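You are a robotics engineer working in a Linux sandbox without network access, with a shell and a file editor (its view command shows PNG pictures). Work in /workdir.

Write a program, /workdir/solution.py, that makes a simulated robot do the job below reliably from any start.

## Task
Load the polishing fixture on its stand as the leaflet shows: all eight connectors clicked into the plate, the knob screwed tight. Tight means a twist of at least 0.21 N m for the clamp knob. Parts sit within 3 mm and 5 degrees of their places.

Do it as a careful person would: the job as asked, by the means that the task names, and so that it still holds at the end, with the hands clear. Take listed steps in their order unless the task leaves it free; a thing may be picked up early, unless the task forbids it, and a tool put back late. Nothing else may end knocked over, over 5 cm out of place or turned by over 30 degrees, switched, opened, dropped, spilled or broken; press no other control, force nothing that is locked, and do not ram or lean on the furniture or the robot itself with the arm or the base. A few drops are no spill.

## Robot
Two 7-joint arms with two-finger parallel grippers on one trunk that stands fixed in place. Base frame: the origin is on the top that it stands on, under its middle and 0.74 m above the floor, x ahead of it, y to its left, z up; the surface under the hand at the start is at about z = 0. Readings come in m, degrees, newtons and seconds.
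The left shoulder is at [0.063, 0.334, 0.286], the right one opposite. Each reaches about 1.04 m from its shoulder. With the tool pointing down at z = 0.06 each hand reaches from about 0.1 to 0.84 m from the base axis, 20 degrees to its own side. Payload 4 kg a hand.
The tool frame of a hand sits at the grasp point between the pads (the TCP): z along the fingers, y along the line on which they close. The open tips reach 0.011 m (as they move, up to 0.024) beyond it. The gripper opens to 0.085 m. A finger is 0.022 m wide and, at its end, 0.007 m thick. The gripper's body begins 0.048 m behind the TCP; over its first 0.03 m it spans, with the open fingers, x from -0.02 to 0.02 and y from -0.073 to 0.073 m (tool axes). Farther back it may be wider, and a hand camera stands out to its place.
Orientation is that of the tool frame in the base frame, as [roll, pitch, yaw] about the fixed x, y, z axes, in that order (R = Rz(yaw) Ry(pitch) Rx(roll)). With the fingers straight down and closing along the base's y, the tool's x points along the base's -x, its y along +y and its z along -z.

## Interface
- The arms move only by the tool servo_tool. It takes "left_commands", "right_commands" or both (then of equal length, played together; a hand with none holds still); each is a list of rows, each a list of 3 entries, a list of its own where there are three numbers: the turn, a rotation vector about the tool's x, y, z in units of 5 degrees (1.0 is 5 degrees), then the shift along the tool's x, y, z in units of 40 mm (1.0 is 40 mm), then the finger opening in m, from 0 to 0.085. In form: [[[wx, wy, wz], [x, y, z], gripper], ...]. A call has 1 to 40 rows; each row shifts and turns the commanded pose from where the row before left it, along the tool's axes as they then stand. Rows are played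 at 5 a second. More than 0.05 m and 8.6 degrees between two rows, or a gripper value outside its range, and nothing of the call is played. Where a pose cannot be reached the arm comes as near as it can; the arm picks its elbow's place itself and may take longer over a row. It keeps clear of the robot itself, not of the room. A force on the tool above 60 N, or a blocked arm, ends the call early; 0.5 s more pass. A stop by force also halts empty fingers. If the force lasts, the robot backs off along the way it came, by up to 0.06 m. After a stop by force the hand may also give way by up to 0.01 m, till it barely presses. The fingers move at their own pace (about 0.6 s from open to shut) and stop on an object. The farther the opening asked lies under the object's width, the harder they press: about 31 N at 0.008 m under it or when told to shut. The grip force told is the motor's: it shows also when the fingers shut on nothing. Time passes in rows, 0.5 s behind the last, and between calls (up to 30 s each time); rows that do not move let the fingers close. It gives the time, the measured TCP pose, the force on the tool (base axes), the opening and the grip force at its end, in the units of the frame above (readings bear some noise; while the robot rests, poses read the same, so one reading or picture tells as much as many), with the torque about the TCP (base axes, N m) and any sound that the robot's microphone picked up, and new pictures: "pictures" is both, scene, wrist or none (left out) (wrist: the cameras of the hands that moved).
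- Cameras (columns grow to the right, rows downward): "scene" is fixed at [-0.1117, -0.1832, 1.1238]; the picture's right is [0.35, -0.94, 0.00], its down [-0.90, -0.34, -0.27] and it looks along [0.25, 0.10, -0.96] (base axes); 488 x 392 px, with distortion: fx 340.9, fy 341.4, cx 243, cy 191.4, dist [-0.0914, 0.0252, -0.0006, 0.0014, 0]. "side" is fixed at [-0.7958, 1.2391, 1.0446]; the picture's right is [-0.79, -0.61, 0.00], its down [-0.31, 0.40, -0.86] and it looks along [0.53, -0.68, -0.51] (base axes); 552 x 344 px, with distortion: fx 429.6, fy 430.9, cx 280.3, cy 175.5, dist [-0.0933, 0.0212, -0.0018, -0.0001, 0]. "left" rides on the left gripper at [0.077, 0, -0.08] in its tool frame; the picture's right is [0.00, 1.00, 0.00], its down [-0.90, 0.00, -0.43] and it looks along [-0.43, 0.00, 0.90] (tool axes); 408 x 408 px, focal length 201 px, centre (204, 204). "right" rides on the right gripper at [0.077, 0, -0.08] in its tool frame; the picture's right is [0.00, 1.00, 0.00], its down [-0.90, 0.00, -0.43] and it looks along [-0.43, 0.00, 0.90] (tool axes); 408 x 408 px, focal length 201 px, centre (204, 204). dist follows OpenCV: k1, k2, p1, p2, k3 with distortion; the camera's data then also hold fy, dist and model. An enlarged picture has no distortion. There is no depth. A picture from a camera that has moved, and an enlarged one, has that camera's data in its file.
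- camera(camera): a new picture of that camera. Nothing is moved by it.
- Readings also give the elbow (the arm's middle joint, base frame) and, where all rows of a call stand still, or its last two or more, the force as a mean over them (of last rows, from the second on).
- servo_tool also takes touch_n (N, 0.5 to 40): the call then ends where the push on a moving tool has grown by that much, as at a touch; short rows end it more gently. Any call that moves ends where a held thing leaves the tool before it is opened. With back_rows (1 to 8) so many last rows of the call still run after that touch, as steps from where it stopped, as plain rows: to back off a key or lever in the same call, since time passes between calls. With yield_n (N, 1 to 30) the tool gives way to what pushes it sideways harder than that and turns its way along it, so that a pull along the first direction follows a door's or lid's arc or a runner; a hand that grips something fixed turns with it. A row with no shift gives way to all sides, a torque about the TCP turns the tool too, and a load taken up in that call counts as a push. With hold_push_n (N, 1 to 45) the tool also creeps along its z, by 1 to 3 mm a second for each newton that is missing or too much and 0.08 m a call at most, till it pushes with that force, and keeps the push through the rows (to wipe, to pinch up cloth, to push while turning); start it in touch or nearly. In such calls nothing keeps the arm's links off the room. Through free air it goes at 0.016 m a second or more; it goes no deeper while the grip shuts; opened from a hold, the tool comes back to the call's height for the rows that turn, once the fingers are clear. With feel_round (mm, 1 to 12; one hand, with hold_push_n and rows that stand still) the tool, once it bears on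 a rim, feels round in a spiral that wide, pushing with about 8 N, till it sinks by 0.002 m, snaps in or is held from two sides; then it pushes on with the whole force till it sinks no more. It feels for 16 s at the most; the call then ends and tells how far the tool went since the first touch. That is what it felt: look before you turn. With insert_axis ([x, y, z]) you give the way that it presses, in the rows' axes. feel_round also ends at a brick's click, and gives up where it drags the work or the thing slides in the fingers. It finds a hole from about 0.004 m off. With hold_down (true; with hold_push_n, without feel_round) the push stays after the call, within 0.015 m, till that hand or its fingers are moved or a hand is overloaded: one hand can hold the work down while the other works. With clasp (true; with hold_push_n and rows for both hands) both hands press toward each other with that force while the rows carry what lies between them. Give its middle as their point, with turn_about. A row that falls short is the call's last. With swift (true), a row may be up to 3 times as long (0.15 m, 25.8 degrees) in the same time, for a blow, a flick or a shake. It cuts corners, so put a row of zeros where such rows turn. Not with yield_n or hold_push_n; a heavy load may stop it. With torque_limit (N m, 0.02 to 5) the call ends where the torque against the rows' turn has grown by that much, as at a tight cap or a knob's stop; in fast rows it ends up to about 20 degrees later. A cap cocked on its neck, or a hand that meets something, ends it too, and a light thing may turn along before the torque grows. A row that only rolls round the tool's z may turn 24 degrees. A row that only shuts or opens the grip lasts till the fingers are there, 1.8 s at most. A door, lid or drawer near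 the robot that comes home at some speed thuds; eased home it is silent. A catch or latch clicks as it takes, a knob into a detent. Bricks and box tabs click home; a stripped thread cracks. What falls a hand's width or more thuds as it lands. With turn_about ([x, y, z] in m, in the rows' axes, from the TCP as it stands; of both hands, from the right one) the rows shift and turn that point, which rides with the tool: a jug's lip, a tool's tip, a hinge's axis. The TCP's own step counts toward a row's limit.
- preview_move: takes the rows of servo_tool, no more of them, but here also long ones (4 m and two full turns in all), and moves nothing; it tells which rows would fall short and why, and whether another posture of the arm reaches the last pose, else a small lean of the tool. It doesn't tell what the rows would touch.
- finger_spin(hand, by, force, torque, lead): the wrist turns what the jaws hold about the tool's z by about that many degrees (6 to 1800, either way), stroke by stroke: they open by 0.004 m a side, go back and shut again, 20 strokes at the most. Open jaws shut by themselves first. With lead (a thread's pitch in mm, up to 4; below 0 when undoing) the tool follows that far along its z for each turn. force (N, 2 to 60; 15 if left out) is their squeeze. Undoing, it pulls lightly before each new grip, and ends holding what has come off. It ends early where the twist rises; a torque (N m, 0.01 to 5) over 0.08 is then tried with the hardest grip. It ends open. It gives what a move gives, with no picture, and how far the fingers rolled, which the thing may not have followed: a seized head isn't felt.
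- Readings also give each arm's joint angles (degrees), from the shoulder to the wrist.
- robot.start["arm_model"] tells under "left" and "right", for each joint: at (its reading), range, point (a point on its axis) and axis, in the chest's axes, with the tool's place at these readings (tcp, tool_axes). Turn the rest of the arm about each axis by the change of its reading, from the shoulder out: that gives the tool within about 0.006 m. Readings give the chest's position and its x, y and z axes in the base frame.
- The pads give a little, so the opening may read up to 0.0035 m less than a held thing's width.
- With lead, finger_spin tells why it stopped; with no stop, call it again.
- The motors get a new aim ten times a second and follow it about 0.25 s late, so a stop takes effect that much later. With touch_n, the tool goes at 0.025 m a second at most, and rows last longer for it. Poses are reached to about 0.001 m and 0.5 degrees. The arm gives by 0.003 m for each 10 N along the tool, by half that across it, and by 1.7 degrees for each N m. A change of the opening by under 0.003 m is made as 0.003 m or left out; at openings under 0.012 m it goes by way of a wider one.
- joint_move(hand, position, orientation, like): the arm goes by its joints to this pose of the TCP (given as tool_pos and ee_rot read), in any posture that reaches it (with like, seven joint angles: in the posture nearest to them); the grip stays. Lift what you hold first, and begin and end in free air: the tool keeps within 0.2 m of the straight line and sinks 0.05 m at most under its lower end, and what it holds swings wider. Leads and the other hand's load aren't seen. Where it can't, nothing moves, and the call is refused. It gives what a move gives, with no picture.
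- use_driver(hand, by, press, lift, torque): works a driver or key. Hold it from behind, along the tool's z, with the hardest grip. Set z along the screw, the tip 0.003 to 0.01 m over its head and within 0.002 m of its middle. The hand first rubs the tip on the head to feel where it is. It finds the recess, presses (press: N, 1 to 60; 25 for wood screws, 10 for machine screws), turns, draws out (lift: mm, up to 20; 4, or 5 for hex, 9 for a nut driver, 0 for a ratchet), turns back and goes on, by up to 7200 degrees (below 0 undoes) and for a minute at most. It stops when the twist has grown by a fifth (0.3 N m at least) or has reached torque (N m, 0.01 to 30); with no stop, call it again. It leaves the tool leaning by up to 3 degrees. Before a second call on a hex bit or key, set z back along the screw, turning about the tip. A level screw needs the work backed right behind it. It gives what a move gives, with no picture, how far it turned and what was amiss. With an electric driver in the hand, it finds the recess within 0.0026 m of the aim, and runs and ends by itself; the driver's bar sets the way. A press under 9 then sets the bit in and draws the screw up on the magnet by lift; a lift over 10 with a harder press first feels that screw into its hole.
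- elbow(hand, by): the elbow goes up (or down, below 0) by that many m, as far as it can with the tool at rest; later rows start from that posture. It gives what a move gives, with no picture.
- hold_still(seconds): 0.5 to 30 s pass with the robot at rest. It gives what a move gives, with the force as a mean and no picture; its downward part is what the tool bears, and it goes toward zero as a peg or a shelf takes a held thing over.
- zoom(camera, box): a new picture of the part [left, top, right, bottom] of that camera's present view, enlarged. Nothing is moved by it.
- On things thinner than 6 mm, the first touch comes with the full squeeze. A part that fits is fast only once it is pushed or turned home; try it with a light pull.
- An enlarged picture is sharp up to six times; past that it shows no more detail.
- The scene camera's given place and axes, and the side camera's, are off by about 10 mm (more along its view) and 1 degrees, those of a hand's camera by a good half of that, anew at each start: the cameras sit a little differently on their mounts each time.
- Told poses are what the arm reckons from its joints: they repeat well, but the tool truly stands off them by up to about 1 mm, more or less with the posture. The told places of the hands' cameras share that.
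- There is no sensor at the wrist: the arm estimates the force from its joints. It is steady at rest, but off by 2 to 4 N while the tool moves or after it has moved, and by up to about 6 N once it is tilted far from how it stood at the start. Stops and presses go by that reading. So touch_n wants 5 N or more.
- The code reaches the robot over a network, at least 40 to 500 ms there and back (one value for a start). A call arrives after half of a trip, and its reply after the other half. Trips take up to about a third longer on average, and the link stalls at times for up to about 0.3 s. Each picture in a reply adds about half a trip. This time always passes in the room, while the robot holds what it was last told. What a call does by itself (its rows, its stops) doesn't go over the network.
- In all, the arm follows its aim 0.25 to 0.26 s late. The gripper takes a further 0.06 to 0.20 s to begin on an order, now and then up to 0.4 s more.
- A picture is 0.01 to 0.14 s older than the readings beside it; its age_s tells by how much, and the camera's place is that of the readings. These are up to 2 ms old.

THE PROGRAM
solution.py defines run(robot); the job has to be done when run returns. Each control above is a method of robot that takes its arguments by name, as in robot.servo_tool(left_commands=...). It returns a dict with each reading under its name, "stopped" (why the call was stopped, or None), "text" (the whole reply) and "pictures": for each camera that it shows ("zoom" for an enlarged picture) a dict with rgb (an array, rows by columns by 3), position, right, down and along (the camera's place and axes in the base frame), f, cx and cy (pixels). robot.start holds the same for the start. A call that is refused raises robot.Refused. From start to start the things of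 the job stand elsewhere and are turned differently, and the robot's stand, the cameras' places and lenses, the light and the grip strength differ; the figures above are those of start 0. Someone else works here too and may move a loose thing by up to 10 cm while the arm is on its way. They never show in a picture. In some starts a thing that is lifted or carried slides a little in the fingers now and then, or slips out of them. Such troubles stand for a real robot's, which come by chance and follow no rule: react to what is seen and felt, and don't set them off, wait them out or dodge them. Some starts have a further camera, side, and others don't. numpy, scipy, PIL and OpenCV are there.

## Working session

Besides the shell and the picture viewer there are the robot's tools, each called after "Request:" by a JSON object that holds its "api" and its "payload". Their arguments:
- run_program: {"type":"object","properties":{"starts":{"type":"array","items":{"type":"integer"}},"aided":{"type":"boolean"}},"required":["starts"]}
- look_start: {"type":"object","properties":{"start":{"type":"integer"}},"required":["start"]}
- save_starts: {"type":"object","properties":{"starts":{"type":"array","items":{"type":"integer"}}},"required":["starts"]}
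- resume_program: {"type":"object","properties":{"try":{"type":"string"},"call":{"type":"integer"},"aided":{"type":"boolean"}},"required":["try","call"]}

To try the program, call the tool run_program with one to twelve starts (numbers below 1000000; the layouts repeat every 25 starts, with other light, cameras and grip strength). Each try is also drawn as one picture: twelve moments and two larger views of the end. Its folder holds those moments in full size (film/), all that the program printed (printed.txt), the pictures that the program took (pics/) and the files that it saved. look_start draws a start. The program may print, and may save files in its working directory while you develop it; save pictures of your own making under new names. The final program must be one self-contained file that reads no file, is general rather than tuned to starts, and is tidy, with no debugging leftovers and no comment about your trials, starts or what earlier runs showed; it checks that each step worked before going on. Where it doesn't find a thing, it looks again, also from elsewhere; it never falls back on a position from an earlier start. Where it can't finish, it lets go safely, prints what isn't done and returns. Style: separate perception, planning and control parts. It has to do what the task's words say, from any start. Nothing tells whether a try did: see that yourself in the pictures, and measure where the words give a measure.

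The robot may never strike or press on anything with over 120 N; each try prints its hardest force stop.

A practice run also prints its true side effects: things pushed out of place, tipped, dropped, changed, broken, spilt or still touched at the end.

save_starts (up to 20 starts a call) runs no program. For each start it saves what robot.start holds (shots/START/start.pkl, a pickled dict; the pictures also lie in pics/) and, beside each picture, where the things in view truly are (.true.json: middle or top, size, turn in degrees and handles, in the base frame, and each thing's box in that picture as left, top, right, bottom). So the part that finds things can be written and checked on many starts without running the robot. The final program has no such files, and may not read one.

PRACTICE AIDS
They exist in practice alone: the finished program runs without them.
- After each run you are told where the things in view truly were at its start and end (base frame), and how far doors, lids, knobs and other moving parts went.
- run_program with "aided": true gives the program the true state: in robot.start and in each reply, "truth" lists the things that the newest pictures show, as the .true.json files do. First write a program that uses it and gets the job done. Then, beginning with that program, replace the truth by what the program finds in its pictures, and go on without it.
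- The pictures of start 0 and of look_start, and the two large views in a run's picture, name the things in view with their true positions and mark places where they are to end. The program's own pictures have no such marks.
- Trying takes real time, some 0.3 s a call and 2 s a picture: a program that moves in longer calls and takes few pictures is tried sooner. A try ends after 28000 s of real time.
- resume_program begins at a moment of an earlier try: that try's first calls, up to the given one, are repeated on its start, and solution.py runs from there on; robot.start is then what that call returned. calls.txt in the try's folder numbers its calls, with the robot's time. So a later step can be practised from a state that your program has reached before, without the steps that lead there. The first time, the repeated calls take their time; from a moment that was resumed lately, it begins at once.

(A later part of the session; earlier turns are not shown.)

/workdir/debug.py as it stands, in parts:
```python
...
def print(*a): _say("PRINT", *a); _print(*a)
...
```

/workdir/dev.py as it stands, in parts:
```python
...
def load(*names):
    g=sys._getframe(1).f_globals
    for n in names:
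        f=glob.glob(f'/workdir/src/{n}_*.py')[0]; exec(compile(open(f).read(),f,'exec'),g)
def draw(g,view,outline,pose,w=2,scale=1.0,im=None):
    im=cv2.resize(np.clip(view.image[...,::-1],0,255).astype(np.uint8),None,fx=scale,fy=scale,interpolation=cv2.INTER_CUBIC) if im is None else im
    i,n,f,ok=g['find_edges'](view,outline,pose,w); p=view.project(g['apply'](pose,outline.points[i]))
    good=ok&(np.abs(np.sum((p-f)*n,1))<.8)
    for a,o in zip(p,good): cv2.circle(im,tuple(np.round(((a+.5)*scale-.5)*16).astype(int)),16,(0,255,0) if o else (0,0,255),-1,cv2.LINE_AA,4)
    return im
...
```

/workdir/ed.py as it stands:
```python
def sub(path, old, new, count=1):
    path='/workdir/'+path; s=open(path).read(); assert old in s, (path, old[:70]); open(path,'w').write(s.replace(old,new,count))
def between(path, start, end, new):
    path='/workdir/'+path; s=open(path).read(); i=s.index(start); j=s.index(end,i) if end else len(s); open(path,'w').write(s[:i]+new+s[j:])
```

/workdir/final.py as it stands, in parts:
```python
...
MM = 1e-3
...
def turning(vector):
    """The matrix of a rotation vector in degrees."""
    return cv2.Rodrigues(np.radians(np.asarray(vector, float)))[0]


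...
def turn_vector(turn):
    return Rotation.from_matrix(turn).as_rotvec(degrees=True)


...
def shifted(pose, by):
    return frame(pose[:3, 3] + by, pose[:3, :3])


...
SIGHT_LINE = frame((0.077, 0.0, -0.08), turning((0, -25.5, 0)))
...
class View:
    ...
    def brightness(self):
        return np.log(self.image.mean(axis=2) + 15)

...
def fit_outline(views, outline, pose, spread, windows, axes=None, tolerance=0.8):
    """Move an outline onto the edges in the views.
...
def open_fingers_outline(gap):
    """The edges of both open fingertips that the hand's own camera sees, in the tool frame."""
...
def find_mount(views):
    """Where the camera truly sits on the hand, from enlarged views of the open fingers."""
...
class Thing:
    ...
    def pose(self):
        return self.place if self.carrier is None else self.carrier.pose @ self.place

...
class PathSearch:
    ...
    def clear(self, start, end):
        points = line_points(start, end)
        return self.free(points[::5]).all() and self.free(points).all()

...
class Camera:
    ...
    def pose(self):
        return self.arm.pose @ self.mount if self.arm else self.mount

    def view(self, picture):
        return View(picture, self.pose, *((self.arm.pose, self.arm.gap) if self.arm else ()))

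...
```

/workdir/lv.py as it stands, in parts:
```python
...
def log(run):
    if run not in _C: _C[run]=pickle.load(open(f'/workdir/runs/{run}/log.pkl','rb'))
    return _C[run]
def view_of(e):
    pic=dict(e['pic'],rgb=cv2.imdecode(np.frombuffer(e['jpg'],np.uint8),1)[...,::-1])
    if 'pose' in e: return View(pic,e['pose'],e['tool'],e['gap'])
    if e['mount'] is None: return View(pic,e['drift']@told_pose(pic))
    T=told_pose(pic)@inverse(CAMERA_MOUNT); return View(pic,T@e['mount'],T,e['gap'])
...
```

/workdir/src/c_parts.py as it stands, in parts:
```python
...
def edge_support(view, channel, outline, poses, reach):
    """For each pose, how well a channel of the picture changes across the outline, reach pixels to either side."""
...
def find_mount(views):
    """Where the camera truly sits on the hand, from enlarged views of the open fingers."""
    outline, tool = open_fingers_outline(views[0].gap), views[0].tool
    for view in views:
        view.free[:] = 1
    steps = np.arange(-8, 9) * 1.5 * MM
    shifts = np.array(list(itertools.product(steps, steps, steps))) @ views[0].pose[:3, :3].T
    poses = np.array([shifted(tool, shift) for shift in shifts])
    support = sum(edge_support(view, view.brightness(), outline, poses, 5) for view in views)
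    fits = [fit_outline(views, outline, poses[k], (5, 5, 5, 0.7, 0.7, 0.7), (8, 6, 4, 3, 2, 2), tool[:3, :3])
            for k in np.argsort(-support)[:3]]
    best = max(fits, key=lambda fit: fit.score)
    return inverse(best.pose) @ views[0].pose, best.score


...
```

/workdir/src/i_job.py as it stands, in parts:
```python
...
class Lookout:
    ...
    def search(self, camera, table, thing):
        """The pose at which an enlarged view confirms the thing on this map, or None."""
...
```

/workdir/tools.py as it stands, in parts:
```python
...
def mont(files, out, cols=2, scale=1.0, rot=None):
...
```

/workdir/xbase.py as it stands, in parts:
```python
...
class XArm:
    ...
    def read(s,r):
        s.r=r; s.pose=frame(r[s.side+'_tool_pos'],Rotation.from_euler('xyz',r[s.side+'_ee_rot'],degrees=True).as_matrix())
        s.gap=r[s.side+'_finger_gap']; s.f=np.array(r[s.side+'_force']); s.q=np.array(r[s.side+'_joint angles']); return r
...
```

View /workdir/v/a.png

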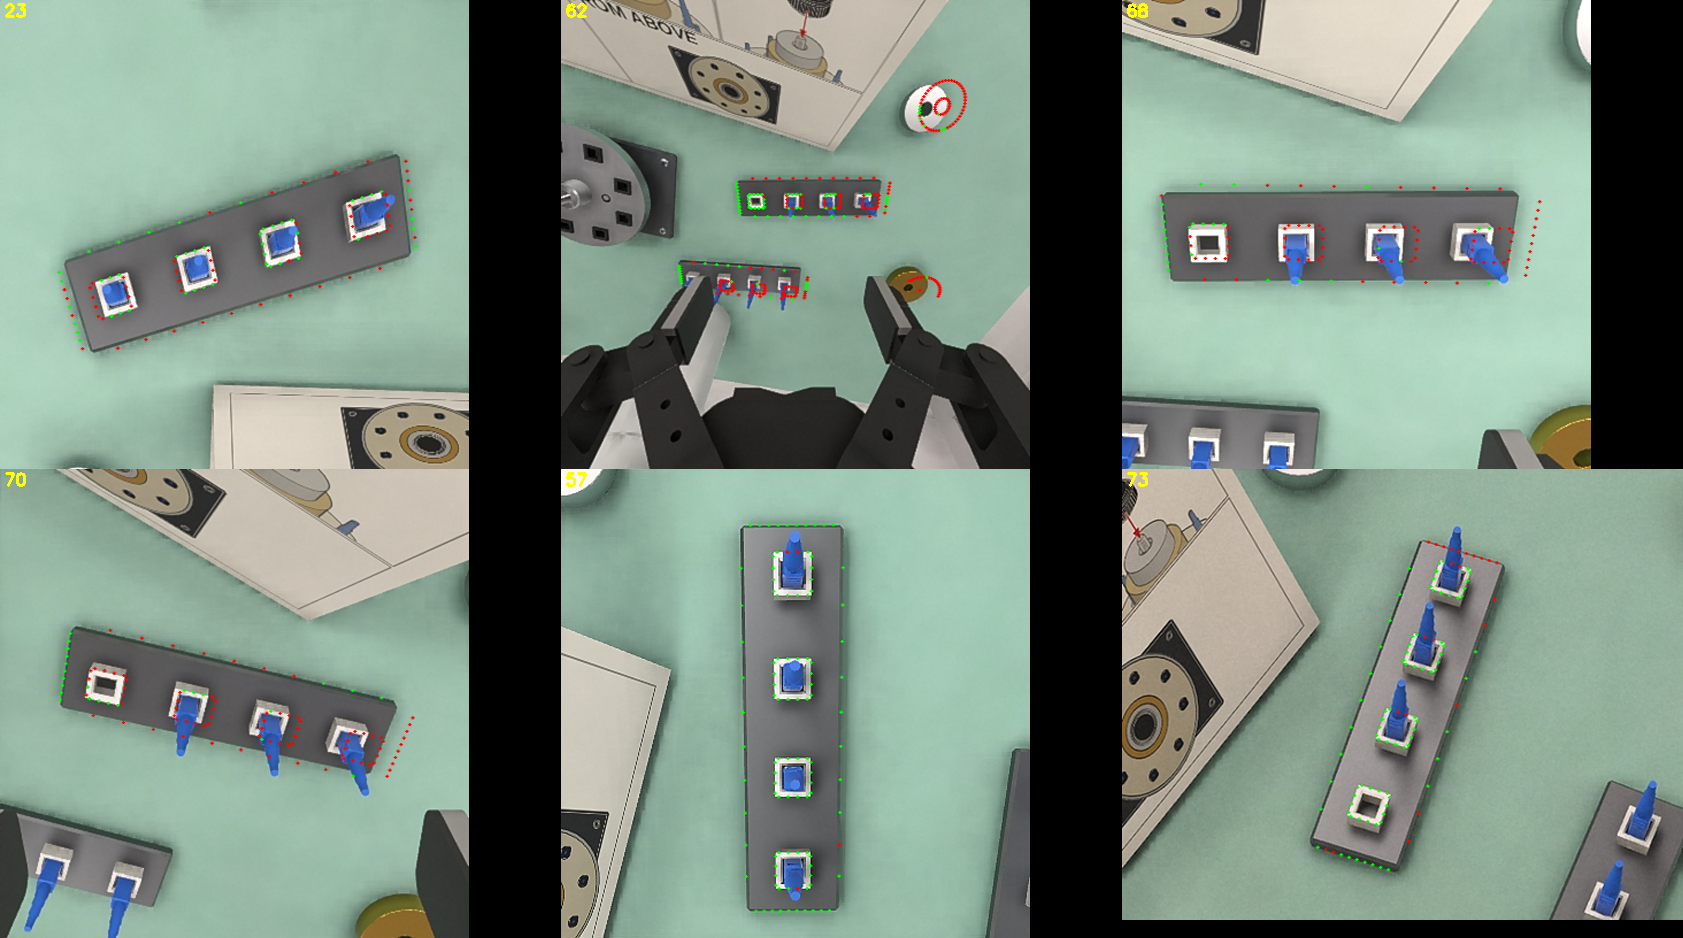

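```bash
cd /workdir && grep -h "mount" runs/024_start*/debug.txt | cut -c1-80 | tr '\n' ';'; echo; grep mount runs/024_start7/debug.txt; grep -n "mount" -A0 runs/024_start7/debug.txt; python3 - <<'E'
from lv import *
L=log('024_start7')
for e in L[:22]: print(e['n'],e['cam'],round(e['pic']['f'],1),end='; ')
d=pickle.load(open('shots/7/start.pkl','rb'))
for k,p in d['pictures'].items(): print(k,{a:b for a,b in p.items() if a!='rgb'})
E
```

```text
[2 t0] mount 0.88 [  6.03   0.47 -11.55];[12 t0] mount 0.96 [-3.82  1.96 10.38];[2 t0] mount 0.97 [ 0.4   2.27 -0.73];[10 t0] mount 0.92 [ 0.11 -4.71  9.26];[2 t0] mount 0.99 [  1.81   4.8  -10.31];[11 t0] mount 0.97 [-0.16 -1.05 -3.6 ];[2 t0] mount 0.88 [ 9.93  1.52 -1.87];[8 t0] mount 0.95 [ 4.17  1.75 -0.05];[2 t0] mount 0.95 [ 0.14 -0.23 14.33];[11 t0] mount 0.93 [ 2.15  0.99 -2.7 ];[2 t0] mount 0.99 [-4.73  4.7   9.53];[7 t0] mount 1.0 [-1.48  1.78  3.78];[2 t0] mount 0.88 [ 6.78 -3.36 -6.21];[15 t0] mount 0.88 [ 0.74 -4.06  4.3 ];[2 t0] mount 0.93 [  4.93   3.37 -12.28];[15 t0] mount 0.94 [-1.19 -4.04 -1.79];[2 t0] mount 0.98 [ 0.66 -3.66  7.24];[10 t0] mount 0.97 [ 0.6  -3.12  1.67];[2 t0] mount 0.96 [ 3.1  -7.13  1.03];[17 t0] mount 0.62 [ 6.57  2.89 -8.5 ];[19 t0] mount 0.62 [ 6.56  2.89 -8.5 ];[2 t0] mount 0.7 [-10.28   0.52  10.94];[9 t0] mount 1.0 [ 0.56 -0.79  7.4 ];[2 t0] mount 0.99 [-1.95 -1.49 -4.19];[6 t0] mount 0.89 [ 0.35 -2.62 -9.32];
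[2 t0] mount 0.96 [ 3.1  -7.13  1.03]
[17 t0] mount 0.62 [ 6.57  2.89 -8.5 ]
[19 t0] mount 0.62 [ 6.56  2.89 -8.5 ]
1:[2 t0] mount 0.96 [ 3.1  -7.13  1.03]
--
14:[17 t0] mount 0.62 [ 6.57  2.89 -8.5 ]
15:[19 t0] mount 0.62 [ 6.56  2.89 -8.5 ]
1 left 684.5; 2 left 684.5; 3 left 201.3; 4 left 708.1; 5 left 733.3; 6 left 753.5; 7 left 526.5; 8 left 536.8; 9 left 733.3; 10 left 753.5; 11 left 526.5; 12 left 536.8; 13 left 1207.9; 14 left 1207.9; 15 left 1207.9; 16 right 684.5; 17 right 684.5; 18 right 684.5; 19 right 684.5; 20 right 201.3; 21 right 690.2; 22 right 673.2; scene {'position': array([0.04, 0.07, 1.15]), 'right': array([-0.82, -0.57,  0.  ]), 'down': array([-0.53,  0.78, -0.33]), 'along': array([ 0.19, -0.27, -0.94]), 'f': 384.3, 'cx': 243.0, 'cy': 191.4, 'fy': 384.9, 'dist': array([-0.09,  0.03, -0.  ,  0.  ,  0.  ]), 'model': 'radial', 'age_s': 0.053}
right {'position': array([ 0.34, -0.47,  0.41]), 'right': array([-0.,  1.,  0.]), 'down': array([0.9 , 0.  , 0.43]), 'along': array([ 0.43,  0.  , -0.9 ]), 'f': 201.3, 'cx': 204.0, 'cy': 204.0, 'age_s': 0.045}
left {'position': array([ 0.46, -0.04,  0.38]), 'right': array([ 0.,  1., -0.]), 'down': array([0.9 , 0.  , 0.43]), 'along': array([ 0.43, -0.  , -0.9 ]), 'f': 201.3, 'cx': 204.0, 'cy': 204.0, 'age_s': 0.035}
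side {'position': array([-0.29,  0.46,  0.78]), 'right': array([-0.72, -0.69,  0.  ]), 'down': array([-0.41,  0.43, -0.8 ]), 'along': array([ 0.56, -0.58, -0.6 ]), 'f': 425.1, 'cx': 280.3, 'cy': 175.5, 'fy': 426.3, 'dist': array([-0.09,  0.02, -0.  , -0.  ,  0.  ]), 'model': 'radial', 'age_s': 0.052}
```

```bash
cd /workdir && cat > m35.py <<'E'
from lv import *
ims=[]
for run,ns in (('024_start7',(16,17)),('024_start8',(1,2)),('024_start1',(1,2))):
    V=[view_of(log(run)[n-1]) for n in ns]
    m,s=find_mount(V); print(run,s,(m[:3,3]-SIGHT_LINE[:3,3])/MM,turn_vector(SIGHT_LINE[:3,:3].T@m[:3,:3]@turning((0,0,-90))), V[0].gap)
    for v in V:
        v.pose=v.tool@m; ims.append(draw(G,v,open_fingers_outline(v.gap),v.tool,scale=1.3))
mont(ims,'v/a.png',2,1)
E
python3 m35.py
```

```text
024_start7 0.6222222222222222 [ 6.57  2.89 -8.5 ] [-0.34 -0.17  0.08] 0.0853
024_start8 0.702247191011236 [-10.28   0.52  10.94] [-0.55  0.1  -0.08] 0.0852
024_start1 0.8833333333333333 [  6.03   0.47 -11.55] [ 0.02  0.16 -0.41] 0.085
```

View /workdir/v/a.png

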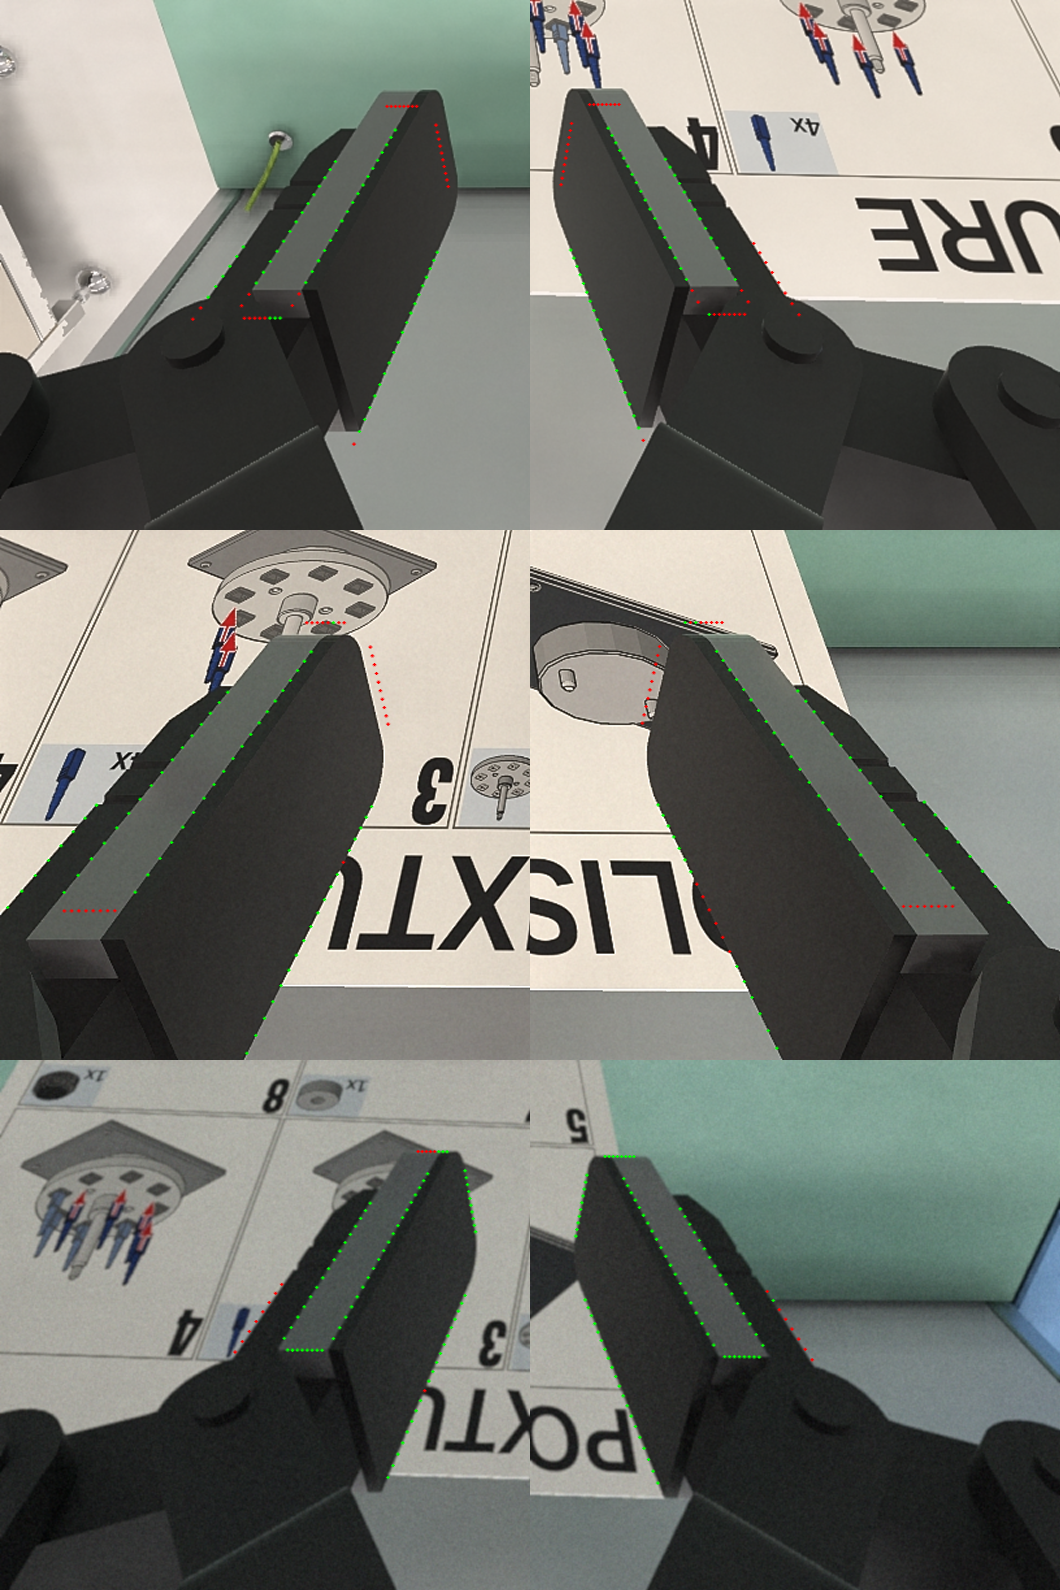

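```bash
cd /workdir && cat > m31.py <<'E'
from ed import *
sub('src/c_parts.py','''    steps = np.arange(-8, 9) * 1.5 * MM
    shifts = np.array(list(itertools.product(steps, steps, steps))) @ views[0].pose[:3, :3].T
    poses = np.array([shifted(tool, shift) for shift in shifts])
    support = sum(edge_support(view, view.brightness(), outline, poses, 5) for view in views)
    fits = [fit_outline(views, outline, poses[k], (5, 5, 5, 0.7, 0.7, 0.7), (8, 6, 4, 3, 2, 2), tool[:3, :3])
            for k in np.argsort(-support)[:3]]
''','''    across, along = np.arange(-10, 11) * 1.5 * MM, np.arange(-15, 16) * 2 * MM
    fits = []
    for depths in np.array_split(along, 10):
        shifts = np.array(list(itertools.product(across, across, depths))) @ views[0].pose[:3, :3].T
        poses = np.array([shifted(tool, shift) for shift in shifts])
        start = poses[np.argmax(sum(edge_support(view, view.brightness(), outline, poses, 5) for view in views))]
        fits.append(fit_outline(views, outline, start, (5, 5, 5, 0.7, 0.7, 0.7), (8, 6, 4, 3, 2, 2), tool[:3, :3]))
''')
sub('src/c_parts.py','best = max(fits, key=lambda fit: fit.score)\n    return inverse','best = max(fits, key=lambda fit: fit.score * fit.seen)\n    return inverse')
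E
python3 m31.py; cat > m35.py <<'E'
from lv import *
import re
for run in sorted(glob.glob('runs/016_*')+glob.glob('runs/024_*')):
    run=run[5:]; L=log(run); old=re.findall(r'mount (\S+) \[(.*)\]',open(f'runs/{run}/debug.txt').read())
    for cam,o in (('left',old[0]),('right',old[-1])):
        V=[view_of(e) for e in L if e['cam']==cam][:2]; t=time.time()
        m,s=find_mount(V); d=(m[:3,3]-SIGHT_LINE[:3,3])/MM
        print(run,cam,round(s,2),o[0],d@SIGHT_LINE[:3,:3],'chg',np.abs(d-np.array(o[1].split(),float)).max().round(1),round(time.time()-t,1))
    _C=sys.modules['lv']._C; _C.clear()
E
python3 m35.py
```

```text
016_start0 left 0.95 0.95 [1.37 1.09 2.37] chg 0.0 1.4
016_start0 right 0.99 0.99 [0.03 3.66 6.85] chg 0.0 1.4
016_start1 left 0.88 0.88 [  0.47   0.47 -13.02] chg 0.0 1.4
016_start1 right 0.96 0.96 [ 1.02  1.97 11.01] chg 0.0 1.4
016_start2 left 0.91 0.91 [0.04 5.41 2.38] chg 0.0 1.4
016_start2 right 1.0 1.0 [-1.51 -3.52  7.34] chg 0.0 1.3
016_start3 left 0.92 0.92 [ 0.76 -2.07 -6.17] chg 0.0 1.3
016_start3 right 0.97 0.97 [ 4.59 -1.77 -5.54] chg 0.0 1.3
016_start4 left 0.93 0.93 [ -0.84   3.37 -13.2 ] chg 0.0 1.3
016_start4 right 0.94 0.94 [-1.85 -4.04 -1.1 ] chg 0.0 1.4
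016_start6 left 0.88 0.89 [ 1.45  5.05 -2.79] chg 0.0 1.4
016_start6 right 0.89 0.89 [ 4.39 -2.01 -7.14] chg 0.0 1.5
024_start1 left 0.88 0.88 [  0.47   0.47 -13.02] chg 0.0 1.4
024_start1 right 0.96 0.96 [ 1.02  1.96 11.01] chg 0.0 1.4
024_start10 left 0.97 0.97 [ 0.04  2.27 -0.83] chg 0.0 1.3
024_start10 right 0.92 0.92 [ 4.09 -4.71  8.31] chg 0.0 1.3
024_start11 left 0.99 0.99 [ -2.8    4.8  -10.08] chg 0.0 1.3
024_start11 right 0.97 0.97 [-1.7  -1.05 -3.18] chg 0.0 1.3
024_start12 left 0.88 0.88 [ 8.16  1.52 -5.96] chg 0.0 1.3
024_start12 right 0.95 0.95 [ 3.74  1.75 -1.84] chg 0.0 1.3
024_start13 left 0.95 0.95 [ 6.29 -0.23 12.88] chg 0.0 1.3
024_start13 right 0.93 0.93 [ 0.78  0.99 -3.37] chg 0.0 1.3
024_start14 left 0.99 0.99 [-0.17  4.7  10.64] chg 0.0 1.2
024_start14 right 1.0 1.0 [0.29 1.78 4.05] chg 0.0 1.3
024_start15 left 0.88 0.88 [ 3.44 -3.36 -8.53] chg 0.0 1.3
024_start15 right 0.88 0.88 [ 2.51 -4.06  3.56] chg 0.0 1.3
024_start4 left 0.93 0.93 [ -0.84   3.37 -13.2 ] chg 0.0 1.4
024_start4 right 0.94 0.94 [-1.85 -4.03 -1.1 ] chg 0.0 1.3
024_start5 left 0.98 0.98 [ 3.71 -3.66  6.25] chg 0.0 1.3
024_start5 right 0.97 0.97 [ 1.26 -3.12  1.25] chg 0.0 1.3
024_start7 left 0.96 0.96 [ 3.24 -7.13 -0.41] chg 0.0 1.3
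024_start7 right 0.95 0.62 [  0.98   2.9  -13.6 ] chg 3.3 1.3
024_start8 left 0.94 0.7 [-3.52  0.64 16.32] chg 2.3 1.3
024_start8 right 1.0 1.0 [ 3.69 -0.79  6.43] chg 0.0 1.3
024_start9 left 0.99 0.99 [-3.56 -1.49 -2.94] chg 0.0 1.3
024_start9 right 0.89 0.89 [-3.69 -2.61 -8.57] chg 0.0 1.3
```

```bash
cd /workdir && for s in 4 10 13 14; do echo "== $s"; grep -B7 -A14 "slipped out" runs/024_start$s/debug.txt | grep -v "fit#.*s0\.[0-4]" | cut -c1-175 | head -19; done
```

```text
== 4
[39 t50]   servo r  [ 21.6 171.4 127.2] F[-0.1  0.  -0.5] g36.4   
[40 t50]   fit#34 polishing plate [ 21.74 171.18   0.44] d[0.57 0.37 0.44] y82.9 s0.97/1.02
[41 t54]   servo r {'touch_n': 9} [ 22.3 171.8  65.6] F[ 0.8  0.7 -0.1] g36.4   
[42 t56]   servo r  [ 21.4 171.   65.2] F[1.1 0.3 0.6] g11.9   
[43 t58]   servo r  [ 21.8 171.6 152.6] F[ 0.8  0.6 -1.1] g0.0 the held thing left the tool  
[43 t58] PLACE polishing plate right y300 t0 c0 [206.17  49.6   29.27] 
[44 t60]   servo r  [ 21.9 171.4 152.8] F[ 0.4  0.4 -1.5] g36.0   
[44 t60] PRINT Setback: the polishing plate slipped out.
[45 t62]   joint r  [162.7 172.1 218.2] F[-1.3  1.4 -1. ] g36.0 dq2 q[ 69.  35.  -2.  76. -14.  74. -66.]   
[47 t62]   fit#36 polishing plate [ 21.55 171.57   1.87] d[ 1.82 -0.58  1.87] y83.1 s0.96/1.01
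[47 t62] PICK polishing plate right y300 t0 c2 [ 21.55 171.57   1.87]
[48 t66]   joint r  [ 21.2 171.5 210.8] F[ 1.1 -0.4  0.1] g36.0 dq2 q[ 93.  31.  -2.  83.   1.  66. -72.]   
[50 t66]   fit#38 polishing plate [ 21.7  171.15   0.54] d[ 0.15 -0.43  0.54] y83.3 s1.00/1.06
[52 t69]   servo r  [ 22.2 170.8 128. ] F[0.5 0.3 0.7] g36.0   
[53 t69]   fit#39 polishing plate [ 21.77 171.18   0.63] d[0.08 0.04 0.63] y83.2 s0.97/1.02
[54 t73]   servo r {'touch_n': 9} [ 22.  171.1  66.2] F[ 0.2  0.5 -0.2] g36.0   
[55 t75]   servo r  [ 22.  171.   66.2] F[0.4 0.2 0.8] g11.9   
[56 t77]   servo r  [ 21.7 171.6 210.7] F[ 0.3  0.4 -5.1] g11.9   
[56 t77] PLACE polishing plate right y300 t0 c0 [206.17  49.6   29.27] 
== 10
[279 t357]   servo l {'touch_n': 9} [463.5 260.1  33. ] F[ 1.  -1.3  1.6] g43.9   
[280 t359]   servo l  [463.2 260.   32.7] F[ 1.  -1.2  2.9] g30.0   
[281 t361]   servo l  [463.3 260.1 178.4] F[-1.  -0.3 -1. ] g30.0   
[281 t361] PLACE boot guide left y90 t0 c0 [254.54 -99.66  58.55] 
[282 t362]   joint l  [449.1 156.4 211.7] F[-1.2 -1.2  1.9] g0.0 dq7 q[ 32.  19.  15. 103. -11.  56. 124.] the held thing left the tool ['heard: thud', 'stopped (left hand): t
[282 t362] PRINT Setback: the left arm didn't arrive: stopped (left hand): the held thing left the tool; the commanded pose is now the measured one.
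[283 t364]   servo l  [450.3 159.5 210.8] F[-0.2  0.3  2.2] g44.6   
[283 t364] PRINT Setback: the boot guide slipped out.
[284 t366]   joint l  [403.2 127.  195. ] F[-1.3  0.8  2.7] g44.6 dq2 q[ 29.  19.  -2. 105.   1.  55. 119.]   
[286 t366]   fit#87 boot guide [465.3  190.59   0.65] d[2.06 1.66 0.65] y0.9 s0.89/0.89
[286 t366] PICK boot guide left y225 t0 c0 [465.3  190.59   0.65]
[287 t368]   joint l  [465.9 190.8 176.9] F[-1.  -2.   0.6] g44.6 dq0 q[ 19.  24.   0. 101.   0.  55. 116.]   
[289 t368]   fit#89 boot guide [465.49 190.61   0.51] d[0.18 0.02 0.51] y0.9 s0.99/1.00
[291 t370]   servo l  [465.3 190.4  94.1] F[-2.4 -1.5  1.8] g44.6   
[292 t370]   fit#90 boot guide [465.52 190.41   0.45] d[ 0.04 -0.2   0.45] y0.9 s0.96/0.94
[293 t373]   servo l {'touch_n': 9} [464.8 190.3  32.7] F[-1.9 -0.8  1.8] g44.6   
[294 t375]   servo l  [464.8 190.2  32.9] F[-1.9 -0.6  1.9] g30.0   
[295 t377]   servo l  [464.8 190.1 177.8] F[ 1.1 -0.9 -0.3] g30.0   
[295 t377] PLACE boot guide left y90 t0 c0 [254.54 -99.66  58.55] 
== 13
[252 t321]   servo l  [218.1 552.7  94.1] F[1.5 0.2 1.9] g44.0   
[253 t321]   fit#88 boot guide [218.15 552.52   0.65] d[ 0.2  -0.18  0.65] y17.8 s0.98/0.95
[254 t324]   servo l {'touch_n': 9} [218.1 552.3  32.8] F[ 0.1 -0.1  0. ] g44.0   
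[255 t326]   servo l  [217.9 552.4  32.9] F[ 0.7  0.3 -0.1] g30.0   
[256 t327]   servo l  [217.8 552.2 119.1] F[ 2.3 -1.3  1.5] g0.0 the held thing left the tool  
[256 t327] PLACE boot guide left y150 t0 c1 [205.22 100.01  59.61] 
[257 t328]   servo l  [217.9 552.4 119.1] F[ 2.3 -0.8  1.4] g44.4   
[257 t328] PRINT Setback: the boot guide slipped out.
[258 t330]   joint l  [272.6 552.3 195.5] F[ 0.7  1.3 -0.2] g44.4 dq0 q[-28.   8.  20. 121.  -4.  51.  51.]   
[260 t330]   fit#90 boot guide [216.93 559.83   1.02] d[-1.05  0.01  1.02] y17.9 s0.92/1.00
[260 t330] PICK boot guide left y345 t0 c2 [216.93 559.83   1.02]
[261 t333]   joint l  [217.2 559.6 176.8] F[0.1 0.1 0.3] g44.4 dq1 q[-17.   8.  44. 128.  -8.  47.  63.]   
[263 t333]   fit#92 boot guide [216.66 560.09   0.62] d[-0.27  0.26  0.62] y18.0 s0.99/1.00
[265 t335]   servo l  [216.7 560.2  93.8] F[-0.3 -0.8  1.4] g44.4   
[266 t335]   fit#93 boot guide [216.77 559.95   0.79] d[ 0.11 -0.15  0.79] y18.0 s0.98/0.95
[267 t338]   servo l {'touch_n': 9} [216.4 559.2  33. ] F[-0.3 -1.   0.9] g44.4   
[268 t340]   servo l  [216.3 560.1  32.9] F[-0.6 -0.6  1.1] g30.0   
[269 t342]   servo l  [215.9 560.3 177.8] F[ 0.2  1.2 -1. ] g30.0   
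[269 t342] PLACE boot guide left y120 t0 c1 [205.22 100.01  59.61] 
== 14
[26 t25]   servo l  [114.2 -94.9 128.9] F[ 1.4 -0.6  1.1] g35.6   
[27 t25]   fit#22 polishing plate [114.28 -95.27   0.93] d[-0.05  0.04  0.93] y20.1 s0.92/1.03
[28 t28]   servo l {'touch_n': 9} [114.7 -95.3  66.1] F[1.8 1.2 0.8] g35.6   
[29 t30]   servo l  [114.7 -95.2  66.3] F[1.8 1.3 2. ] g11.9   
[30 t31]   servo l  [114.7 -94.6 161.3] F[ 0.7 -0.7 -1.1] g0.0 the held thing left the tool  
[30 t31] PLACE polishing plate left y345 t0 c1 [ 249.7  -245.89   30.68] 
[31 t33]   servo l  [114.6 -94.9 161.5] F[ 0.6 -0.7 -1.4] g36.0   
[31 t33] PRINT Setback: the polishing plate slipped out.
[32 t34]   joint l  [ 59.7 -94.6 195.3] F[1.1 1.  1.9] g36.0 dq3 q[ 88.  23.  -3. 100.   2.  57.  88.]   
[34 t34]   fit#24 polishing plate [120.84 -96.67   1.18] d[-0.95  0.7   1.18] y19.8 s0.90/0.99
[34 t34] PICK polishing plate left y165 t0 c0 [120.84 -96.67   1.18]
[35 t36]   joint l  [120.8 -96.7 210.9] F[-0.9  0.7 -0.7] g36.0 dq2 q[80. 22. -2. 98.  1. 60. 93.]   
[37 t36]   fit#26 polishing plate [121.3  -97.02   1.31] d[ 0.45 -0.35  1.31] y19.8 s0.99/1.07
[39 t39]   servo l  [121.1 -97.1 128.6] F[-0.6 -0.5  0. ] g36.0   
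[41 t41]   servo l  [121.1 -96.8 211.5] F[ 0.7 -1.1 -0.7] g36.0   
[41 t41] PRINT Setback: the polishing plate isn't where it was.
[42 t42]   joint l  [ 67.  -97.6 195.1] F[ 2.2 -0.7  0.8] g36.0 dq4 q[ 86.  23.  -4. 100.   2.  58.  90.]   
[44 t42]   fit#29 polishing plate [  62.78 -126.1     1.03] d[-1.02  0.91  1.03] y19.8 s1.00/1.07
[44 t42] PICK polishing plate left y165 t0 c0 [  62.78 -126.1     1.03]
```

```bash
cd /workdir && for s in 1 4 5 8 9 10 11 12 13 14 15; do echo "== $s"; grep -E "held#" runs/024_start$s/debug.txt | grep -v connector | awk '{print}' | python3 -c "
import sys,re,numpy as np
for l in sys.stdin:
    m=re.search(r'held#(\d+) (.*) d\[(.*?)\] r\[(.*?)\] s(\S+)/',l); d=np.array(m[3].split(),float); r=np.array(m[4].split(),float)
    if np.linalg.norm(d)>.9 or np.linalg.norm(r)>1.5 or float(m[5])<.7: print(' ',m[1],m[2],d,r,m[5])
"; grep -E "held#.*connector" runs/024_start$s/debug.txt | python3 -c "
import sys,re,numpy as np
for l in sys.stdin:
    m=re.search(r'held#(\d+) (.*) d\[(.*?)\] r\[(.*?)\] s(\S+)/',l); d=np.array(m[3].split(),float); r=np.array(m[4].split(),float)
    if np.linalg.norm(d)>1.2 or np.linalg.norm(r)>1.5 or float(m[5])<.45: print(' ',m[1],m[2],d,r,m[5])
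"; grep -c feel_round runs/024_start$s/debug.txt; done
```

```text
== 1
  84 large ring weight [-0.34  0.18  0.  ] [0.09 0.   0.05] 0.63
  85 large ring weight [-0.01 -0.07  0.  ] [0.23 0.   0.07] 0.65
2
== 4
  94 boot guide [1.26 0.03 1.04] [-0.67 -0.69 -2.52] 0.91
  107 small ring weight [-0.4  -0.09  0.  ] [ 0.04 -0.   -0.  ] 0.69
1
== 5
  105 large ring weight [-1.    0.03 -0.  ] [ 0.12  0.   -0.  ] 0.72
  111 small ring weight [-1.06 -0.07 -0.  ] [-0.21 -0.   -0.01] 0.56
  112 small ring weight [-0.18  0.17 -0.  ] [ 0.7  -0.   -0.01] 0.69
  75 connector [-1.36  0.05  0.78] [ 0.08 -0.   -0.07] 0.57
  87 connector [-1.2   0.04  0.69] [-0.02  0.    0.02] 0.62
0
== 8
  116 large ring weight [ 0.3   0.04 -0.08] [-0.47 -0.    0.16] 0.65
  117 large ring weight [-0.08 -0.02  0.02] [-0.01  0.    0.01] 0.61
  122 small ring weight [-0.63  0.06  0.  ] [-0.3  -0.   -0.01] 0.56
  123 small ring weight [ 0.82 -0.08 -1.48] [-0.13 -0.01 -0.  ] 0.73
  130 clamp knob [ 1.31 -0.1  -2.45] [0.24 0.08 0.  ] 0.85
0
== 9
  91 small ring weight [0.04 0.03 0.  ] [-0.15 -0.    0.03] 0.68
  96 clamp knob [ 0.11 -0.04 -0.03] [ 0.21 -0.   -0.16] 0.67
2
== 10
  98 large ring weight [-0.06  0.03  0.02] [0.08 0.   0.01] 0.69
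  104 small ring weight [-0.05 -0.14  0.  ] [ 0.23 -0.    0.  ] 0.69
2
== 11
  81 large ring weight [-0.74  0.01  0.2 ] [-0.76  0.    0.22] 0.69
  88 small ring weight [ 0.01 -0.    0.  ] [ 0.41 -0.    0.  ] 0.62
1
== 12
  89 small ring weight [-1.07 -0.06 -0.  ] [-0.05  0.    0.01] 0.69
  90 small ring weight [ 0.1 -0.   0. ] [-0.12  0.   -0.01] 0.59
1
== 13
  34 polishing plate [ 0.09 -0.17  6.13] [ 0.08 -0.08  0.06] 0.93
  106 small ring weight [-0.72 -0.1  -0.  ] [-0.58 -0.    0.04] 0.60
  107 small ring weight [-0.21  0.07 -0.  ] [-0.58  0.    0.02] 0.68
  112 clamp knob [-0.25  0.34 -0.  ] [-0.48 -0.    0.03] 0.49
  113 clamp knob [ 1.02 -0.24 -1.37] [ 0.35  0.09 -0.  ] 0.84
1
== 14
  106 large ring weight [ 1.46 -0.07  0.  ] [0.05 0.   0.  ] 0.77
  113 small ring weight [-0.02 -0.04  0.  ] [-0.43  0.   -0.03] 0.68
1
== 15
  87 large ring weight [ 0.21  0.03 -0.  ] [ 0.54  0.   -0.01] 0.67
  88 large ring weight [0.01 0.   0.  ] [-0.03 -0.    0.01] 0.67
  93 small ring weight [ 0.44 -0.14  1.86] [ 0.03 -0.09 -0.  ] 0.75
  100 clamp knob [-0.36 -0.03 -1.57] [ 0.04  0.28 -0.  ] 0.81
0
```

```bash
cd /workdir && for s in 10 9 8 15 5; do echo "== $s"; grep -E "PICK|PLACE|REFUSED|  joint" runs/024_start$s/debug.txt | grep -B3 -A2 REFUSED | sed -E 's/F\[[^]]*\]//; s/joint_move it found.*//' | cut -c1-120 | head -34; done; head -c 600 runs/024_start10/calls.txt; grep -n -i "refus" runs/024_start10/calls.txt | head -3
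```

```text
== 10
[151 t185] PLACE connector left y0 t0 c4 [ 236.4  -144.64   33.78] 
[152 t187]   joint l  [ 237.2 -143.6  185.8]  g7.9 dq2 q[  43.   41.  -46.   84. -149.  -69.   -4.]   
[165 t202] PICK connector left y0 t-15 c10 [ 158.89 -286.74    7.97]
[166 t202] REFUSED 
[166 t202] PICK connector left y0 t-15 c10 [ 158.89 -286.74    7.97]
[167 t202] REFUSED 
[167 t202] PICK connector left y0 t-30 c1 [ 158.89 -286.74    7.97]
[168 t206]   joint l  [ 158.7 -280.1  186.8]  g16.8 dq1 q[  51.   39.  -45.   96. -130.  -32.  -33.]   
[176 t214] PLACE connector left y0 t-30 c1 [236.51 -56.3   33.71] 
[177 t214] REFUSED 
[177 t214] PLACE connector left y0 t0 c1 [236.51 -56.3   33.71] 
[178 t214] REFUSED 
[178 t214] PLACE connector left y0 t0 c2 [236.51 -56.3   33.71] 
[179 t214] REFUSED 
[179 t214] PLACE connector left y0 t0 c2 [236.51 -56.3   33.71] 
[180 t216]   joint l  [ 176.  -185.1  177. ]  g7.9 dq1 q[  30.   42.  -68.  108. -118.  -40.  -39.]   
--
[204 t247] PLACE connector left y90 t-15 c1 [ 210.27 -118.95   33.67] 
[205 t256]   joint l  [ 424.7 -326.8  200.2]  g8.9 dq1 q[ 52.  43.  -0.  83. -69.  24. -84.]   
[206 t258]   joint l  [ 400.4 -310.   174. ]  g8.9 dq1 q[ 52.  42.  -5.  92. -86.  12. -92.]   
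[207 t258] REFUSED 
[207 t258] PLACE connector left y180 t0 c1 [210.38 -82.21  33.67] 
[208 t258] REFUSED 
[208 t258] PLACE connector left y180 t0 c2 [ 210.27 -118.95   33.67] 
[209 t258] REFUSED 
[209 t258] PLACE connector left y180 t0 c1 [210.38 -82.21  33.67] 
[210 t268]   joint l  [ 159.4 -133.1  163. ]  g8.9 dq1 q[ 50.  32. -31.  98.   8.  49.  28.]   
== 9
[191 t295] PLACE connector left y270 t0 c4 [210.95  18.56  33.79] 
[192 t298]   joint l  [210.8  19.4 185.9]  g8.8 dq1 q[ 63.  14.  -0. 115.  -0.  51. -64.]   
[207 t316] PICK connector left y270 t0 c6 [ 157.03 -263.33    8.05]
[208 t316] REFUSED 
[208 t316] PICK connector left y270 t0 c6 [ 157.03 -263.33    8.05]
[209 t316] REFUSED 
[209 t316] PICK connector left y270 t0 c6 [ 157.03 -263.33    8.05]
[210 t316] REFUSED 
[210 t316] PICK connector left y270 t0 c7 [ 157.03 -263.33    8.05]
[211 t316] REFUSED 
[211 t316] PICK connector left y270 t0 c7 [ 157.03 -263.33    8.05]
[212 t316] REFUSED 
[212 t316] PICK connector left y270 t0 c8 [ 157.03 -263.33    8.05]
[213 t322]   joint l  [ 175.  -260.1  189.7]  g16.8 dq4 q[ 58.  55. -57.  61.  46.  83. -80.]   
[214 t322] REFUSED 
[214 t322] PICK connector left y270 t0 c8 [ 157.03 -263.33    8.05]
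[215 t324]   joint l  [ 201.2 -217.9  246.7]  g16.8 dq4 q[ 53.  51. -66.  66.  54.  91. -92.]   
[216 t324] REFUSED 
[216 t324] PICK connector left y270 t-15 c5 [ 157.03 -263.33    8.05]
[217 t330]   joint l  [ 272.4 -147.   164.4]  g16.8 dq2 q[ 73.  53.  21.  54. -16.  97. -54.]   
== 8
[244 t376]   joint l  [ 106.6 -203.8  187. ]  g16.8 dq1 q[ 76.  34.  -0.  84. -17.  60.  86.]   
[252 t387] PLACE connector left y270 t15 c1 [160.84  32.15  35.44] 
[253 t392]   joint l  [ 224.3 -149.6  194.6]  g8.8 dq3 q[ 48.  26.  -2. 111. -59.  42.  74.]   
[254 t392] REFUSED 
[254 t392] PLACE connector left y180 t0 c1 [160.84  32.15  35.44] 
[255 t392] REFUSED 
[255 t392] PLACE connector left y180 t0 c2 [160.84  32.15  35.44] 
[256 t392] REFUSED 
[256 t392] PLACE connector left y180 t0 c2 [160.84  32.15  35.44] 
[257 t392] REFUSED 
[257 t392] PLACE connector left y180 t0 c2 [160.84  32.15  35.44] 
[258 t398]   joint l  [130.3 -80.4 183.7]  g8.8 dq5 q[ 87.  18.  25. 116. -37.  45.   6.]   
== 15
[223 t261]   joint l  [ 155.7 -343.9  199.1]  g9.0 dq1 q[ 71.  54.  -1.  44. -22.  79. -68.]   
[224 t264]   joint l  [ 243.3 -379.2  168.9]  g9.0 dq2 q[ 60.  49.  -1.  80. -69.  39. -73.]   
[225 t266]   joint l  [ 278.1 -376.3  185.7]  g9.0 dq3 q[ 66.  42.  -1.  89. -82.  15. -80.]   
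[226 t266] REFUSED 
[226 t266] PLACE connector left y180 t0 c2 [210.61  17.77  33.4 ] 
[227 t266] REFUSED 
[227 t266] PLACE connector left y180 t0 c1 [210.61  17.77  33.4 ] 
[228 t266] REFUSED 
[228 t266] PLACE connector left y180 t0 c2 [210.61  17.77  33.4 ] 
[229 t266] REFUSED 
[229 t266] PLACE connector left y180 t0 c2 [210.61  17.77  33.4 ] 
[230 t271]   joint l  [  98.3 -207.5  192.9]  g9.0 dq1 q[ 50.  33. -24. 100. -34.  40. -23.]   
== 5
[152 t220]   joint r  [ 145.8 -458.   186.8]  g16.8 dq2 q[-117.   16.  -43.  128.   -5.   66.  150.]   
[160 t231] PLACE connector right y0 t30 c1 [ 236.2  -155.48   33.84] 
[161 t236]   joint r  [ 615.1 -366.   326.7]  g7.9 dq2 q[-56.  15. -51. 117. -61.   3.  90.]   
[162 t236] REFUSED 
[162 t236] PLACE connector right y0 t0 c1 [ 236.2  -155.48   33.84] 
[163 t240]   joint r  [ 504.3 -203.7  401.1]  g7.9 dq8 q[-18.  -1. -63. 123. -99. -49.  72.]   
1 0.1 s zoom
2 0.1 s zoom
3 0.7 s camera
4 1.9 s zoom
5 2.0 s zoom
6 2.1 s zoom
7 2.2 s zoom
8 2.4 s zoom
9 2.4 s zoom
10 2.5 s zoom
11 3.1 s camera
12 3.6 s zoom
13 4.1 s zoom
14 4.6 s zoom
15 4.7 s zoom
16 4.8 s zoom
17 4.9 s camera
18 5.1 s camera
19 5.7 s zoom
20 6.2 s zoom
21 6.4 s zoom
22 6.5 s camera
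23 12.2 s joint_move
24 16.6 s joint_move
25 19.1 s joint_move
26 22.2 s joint_move
27 22.3 s camera
28 22.4 s zoom
29 22.5 s preview_move
30 24.3 s servo_tool
31 24.4 s zoom
32 27.8 s servo_tool
33 29.1 s servo_tool
34 31.2 s servo_tool
35 34.6 s joint_move
36 34.7 s zoom
37 34.8 s preview
```

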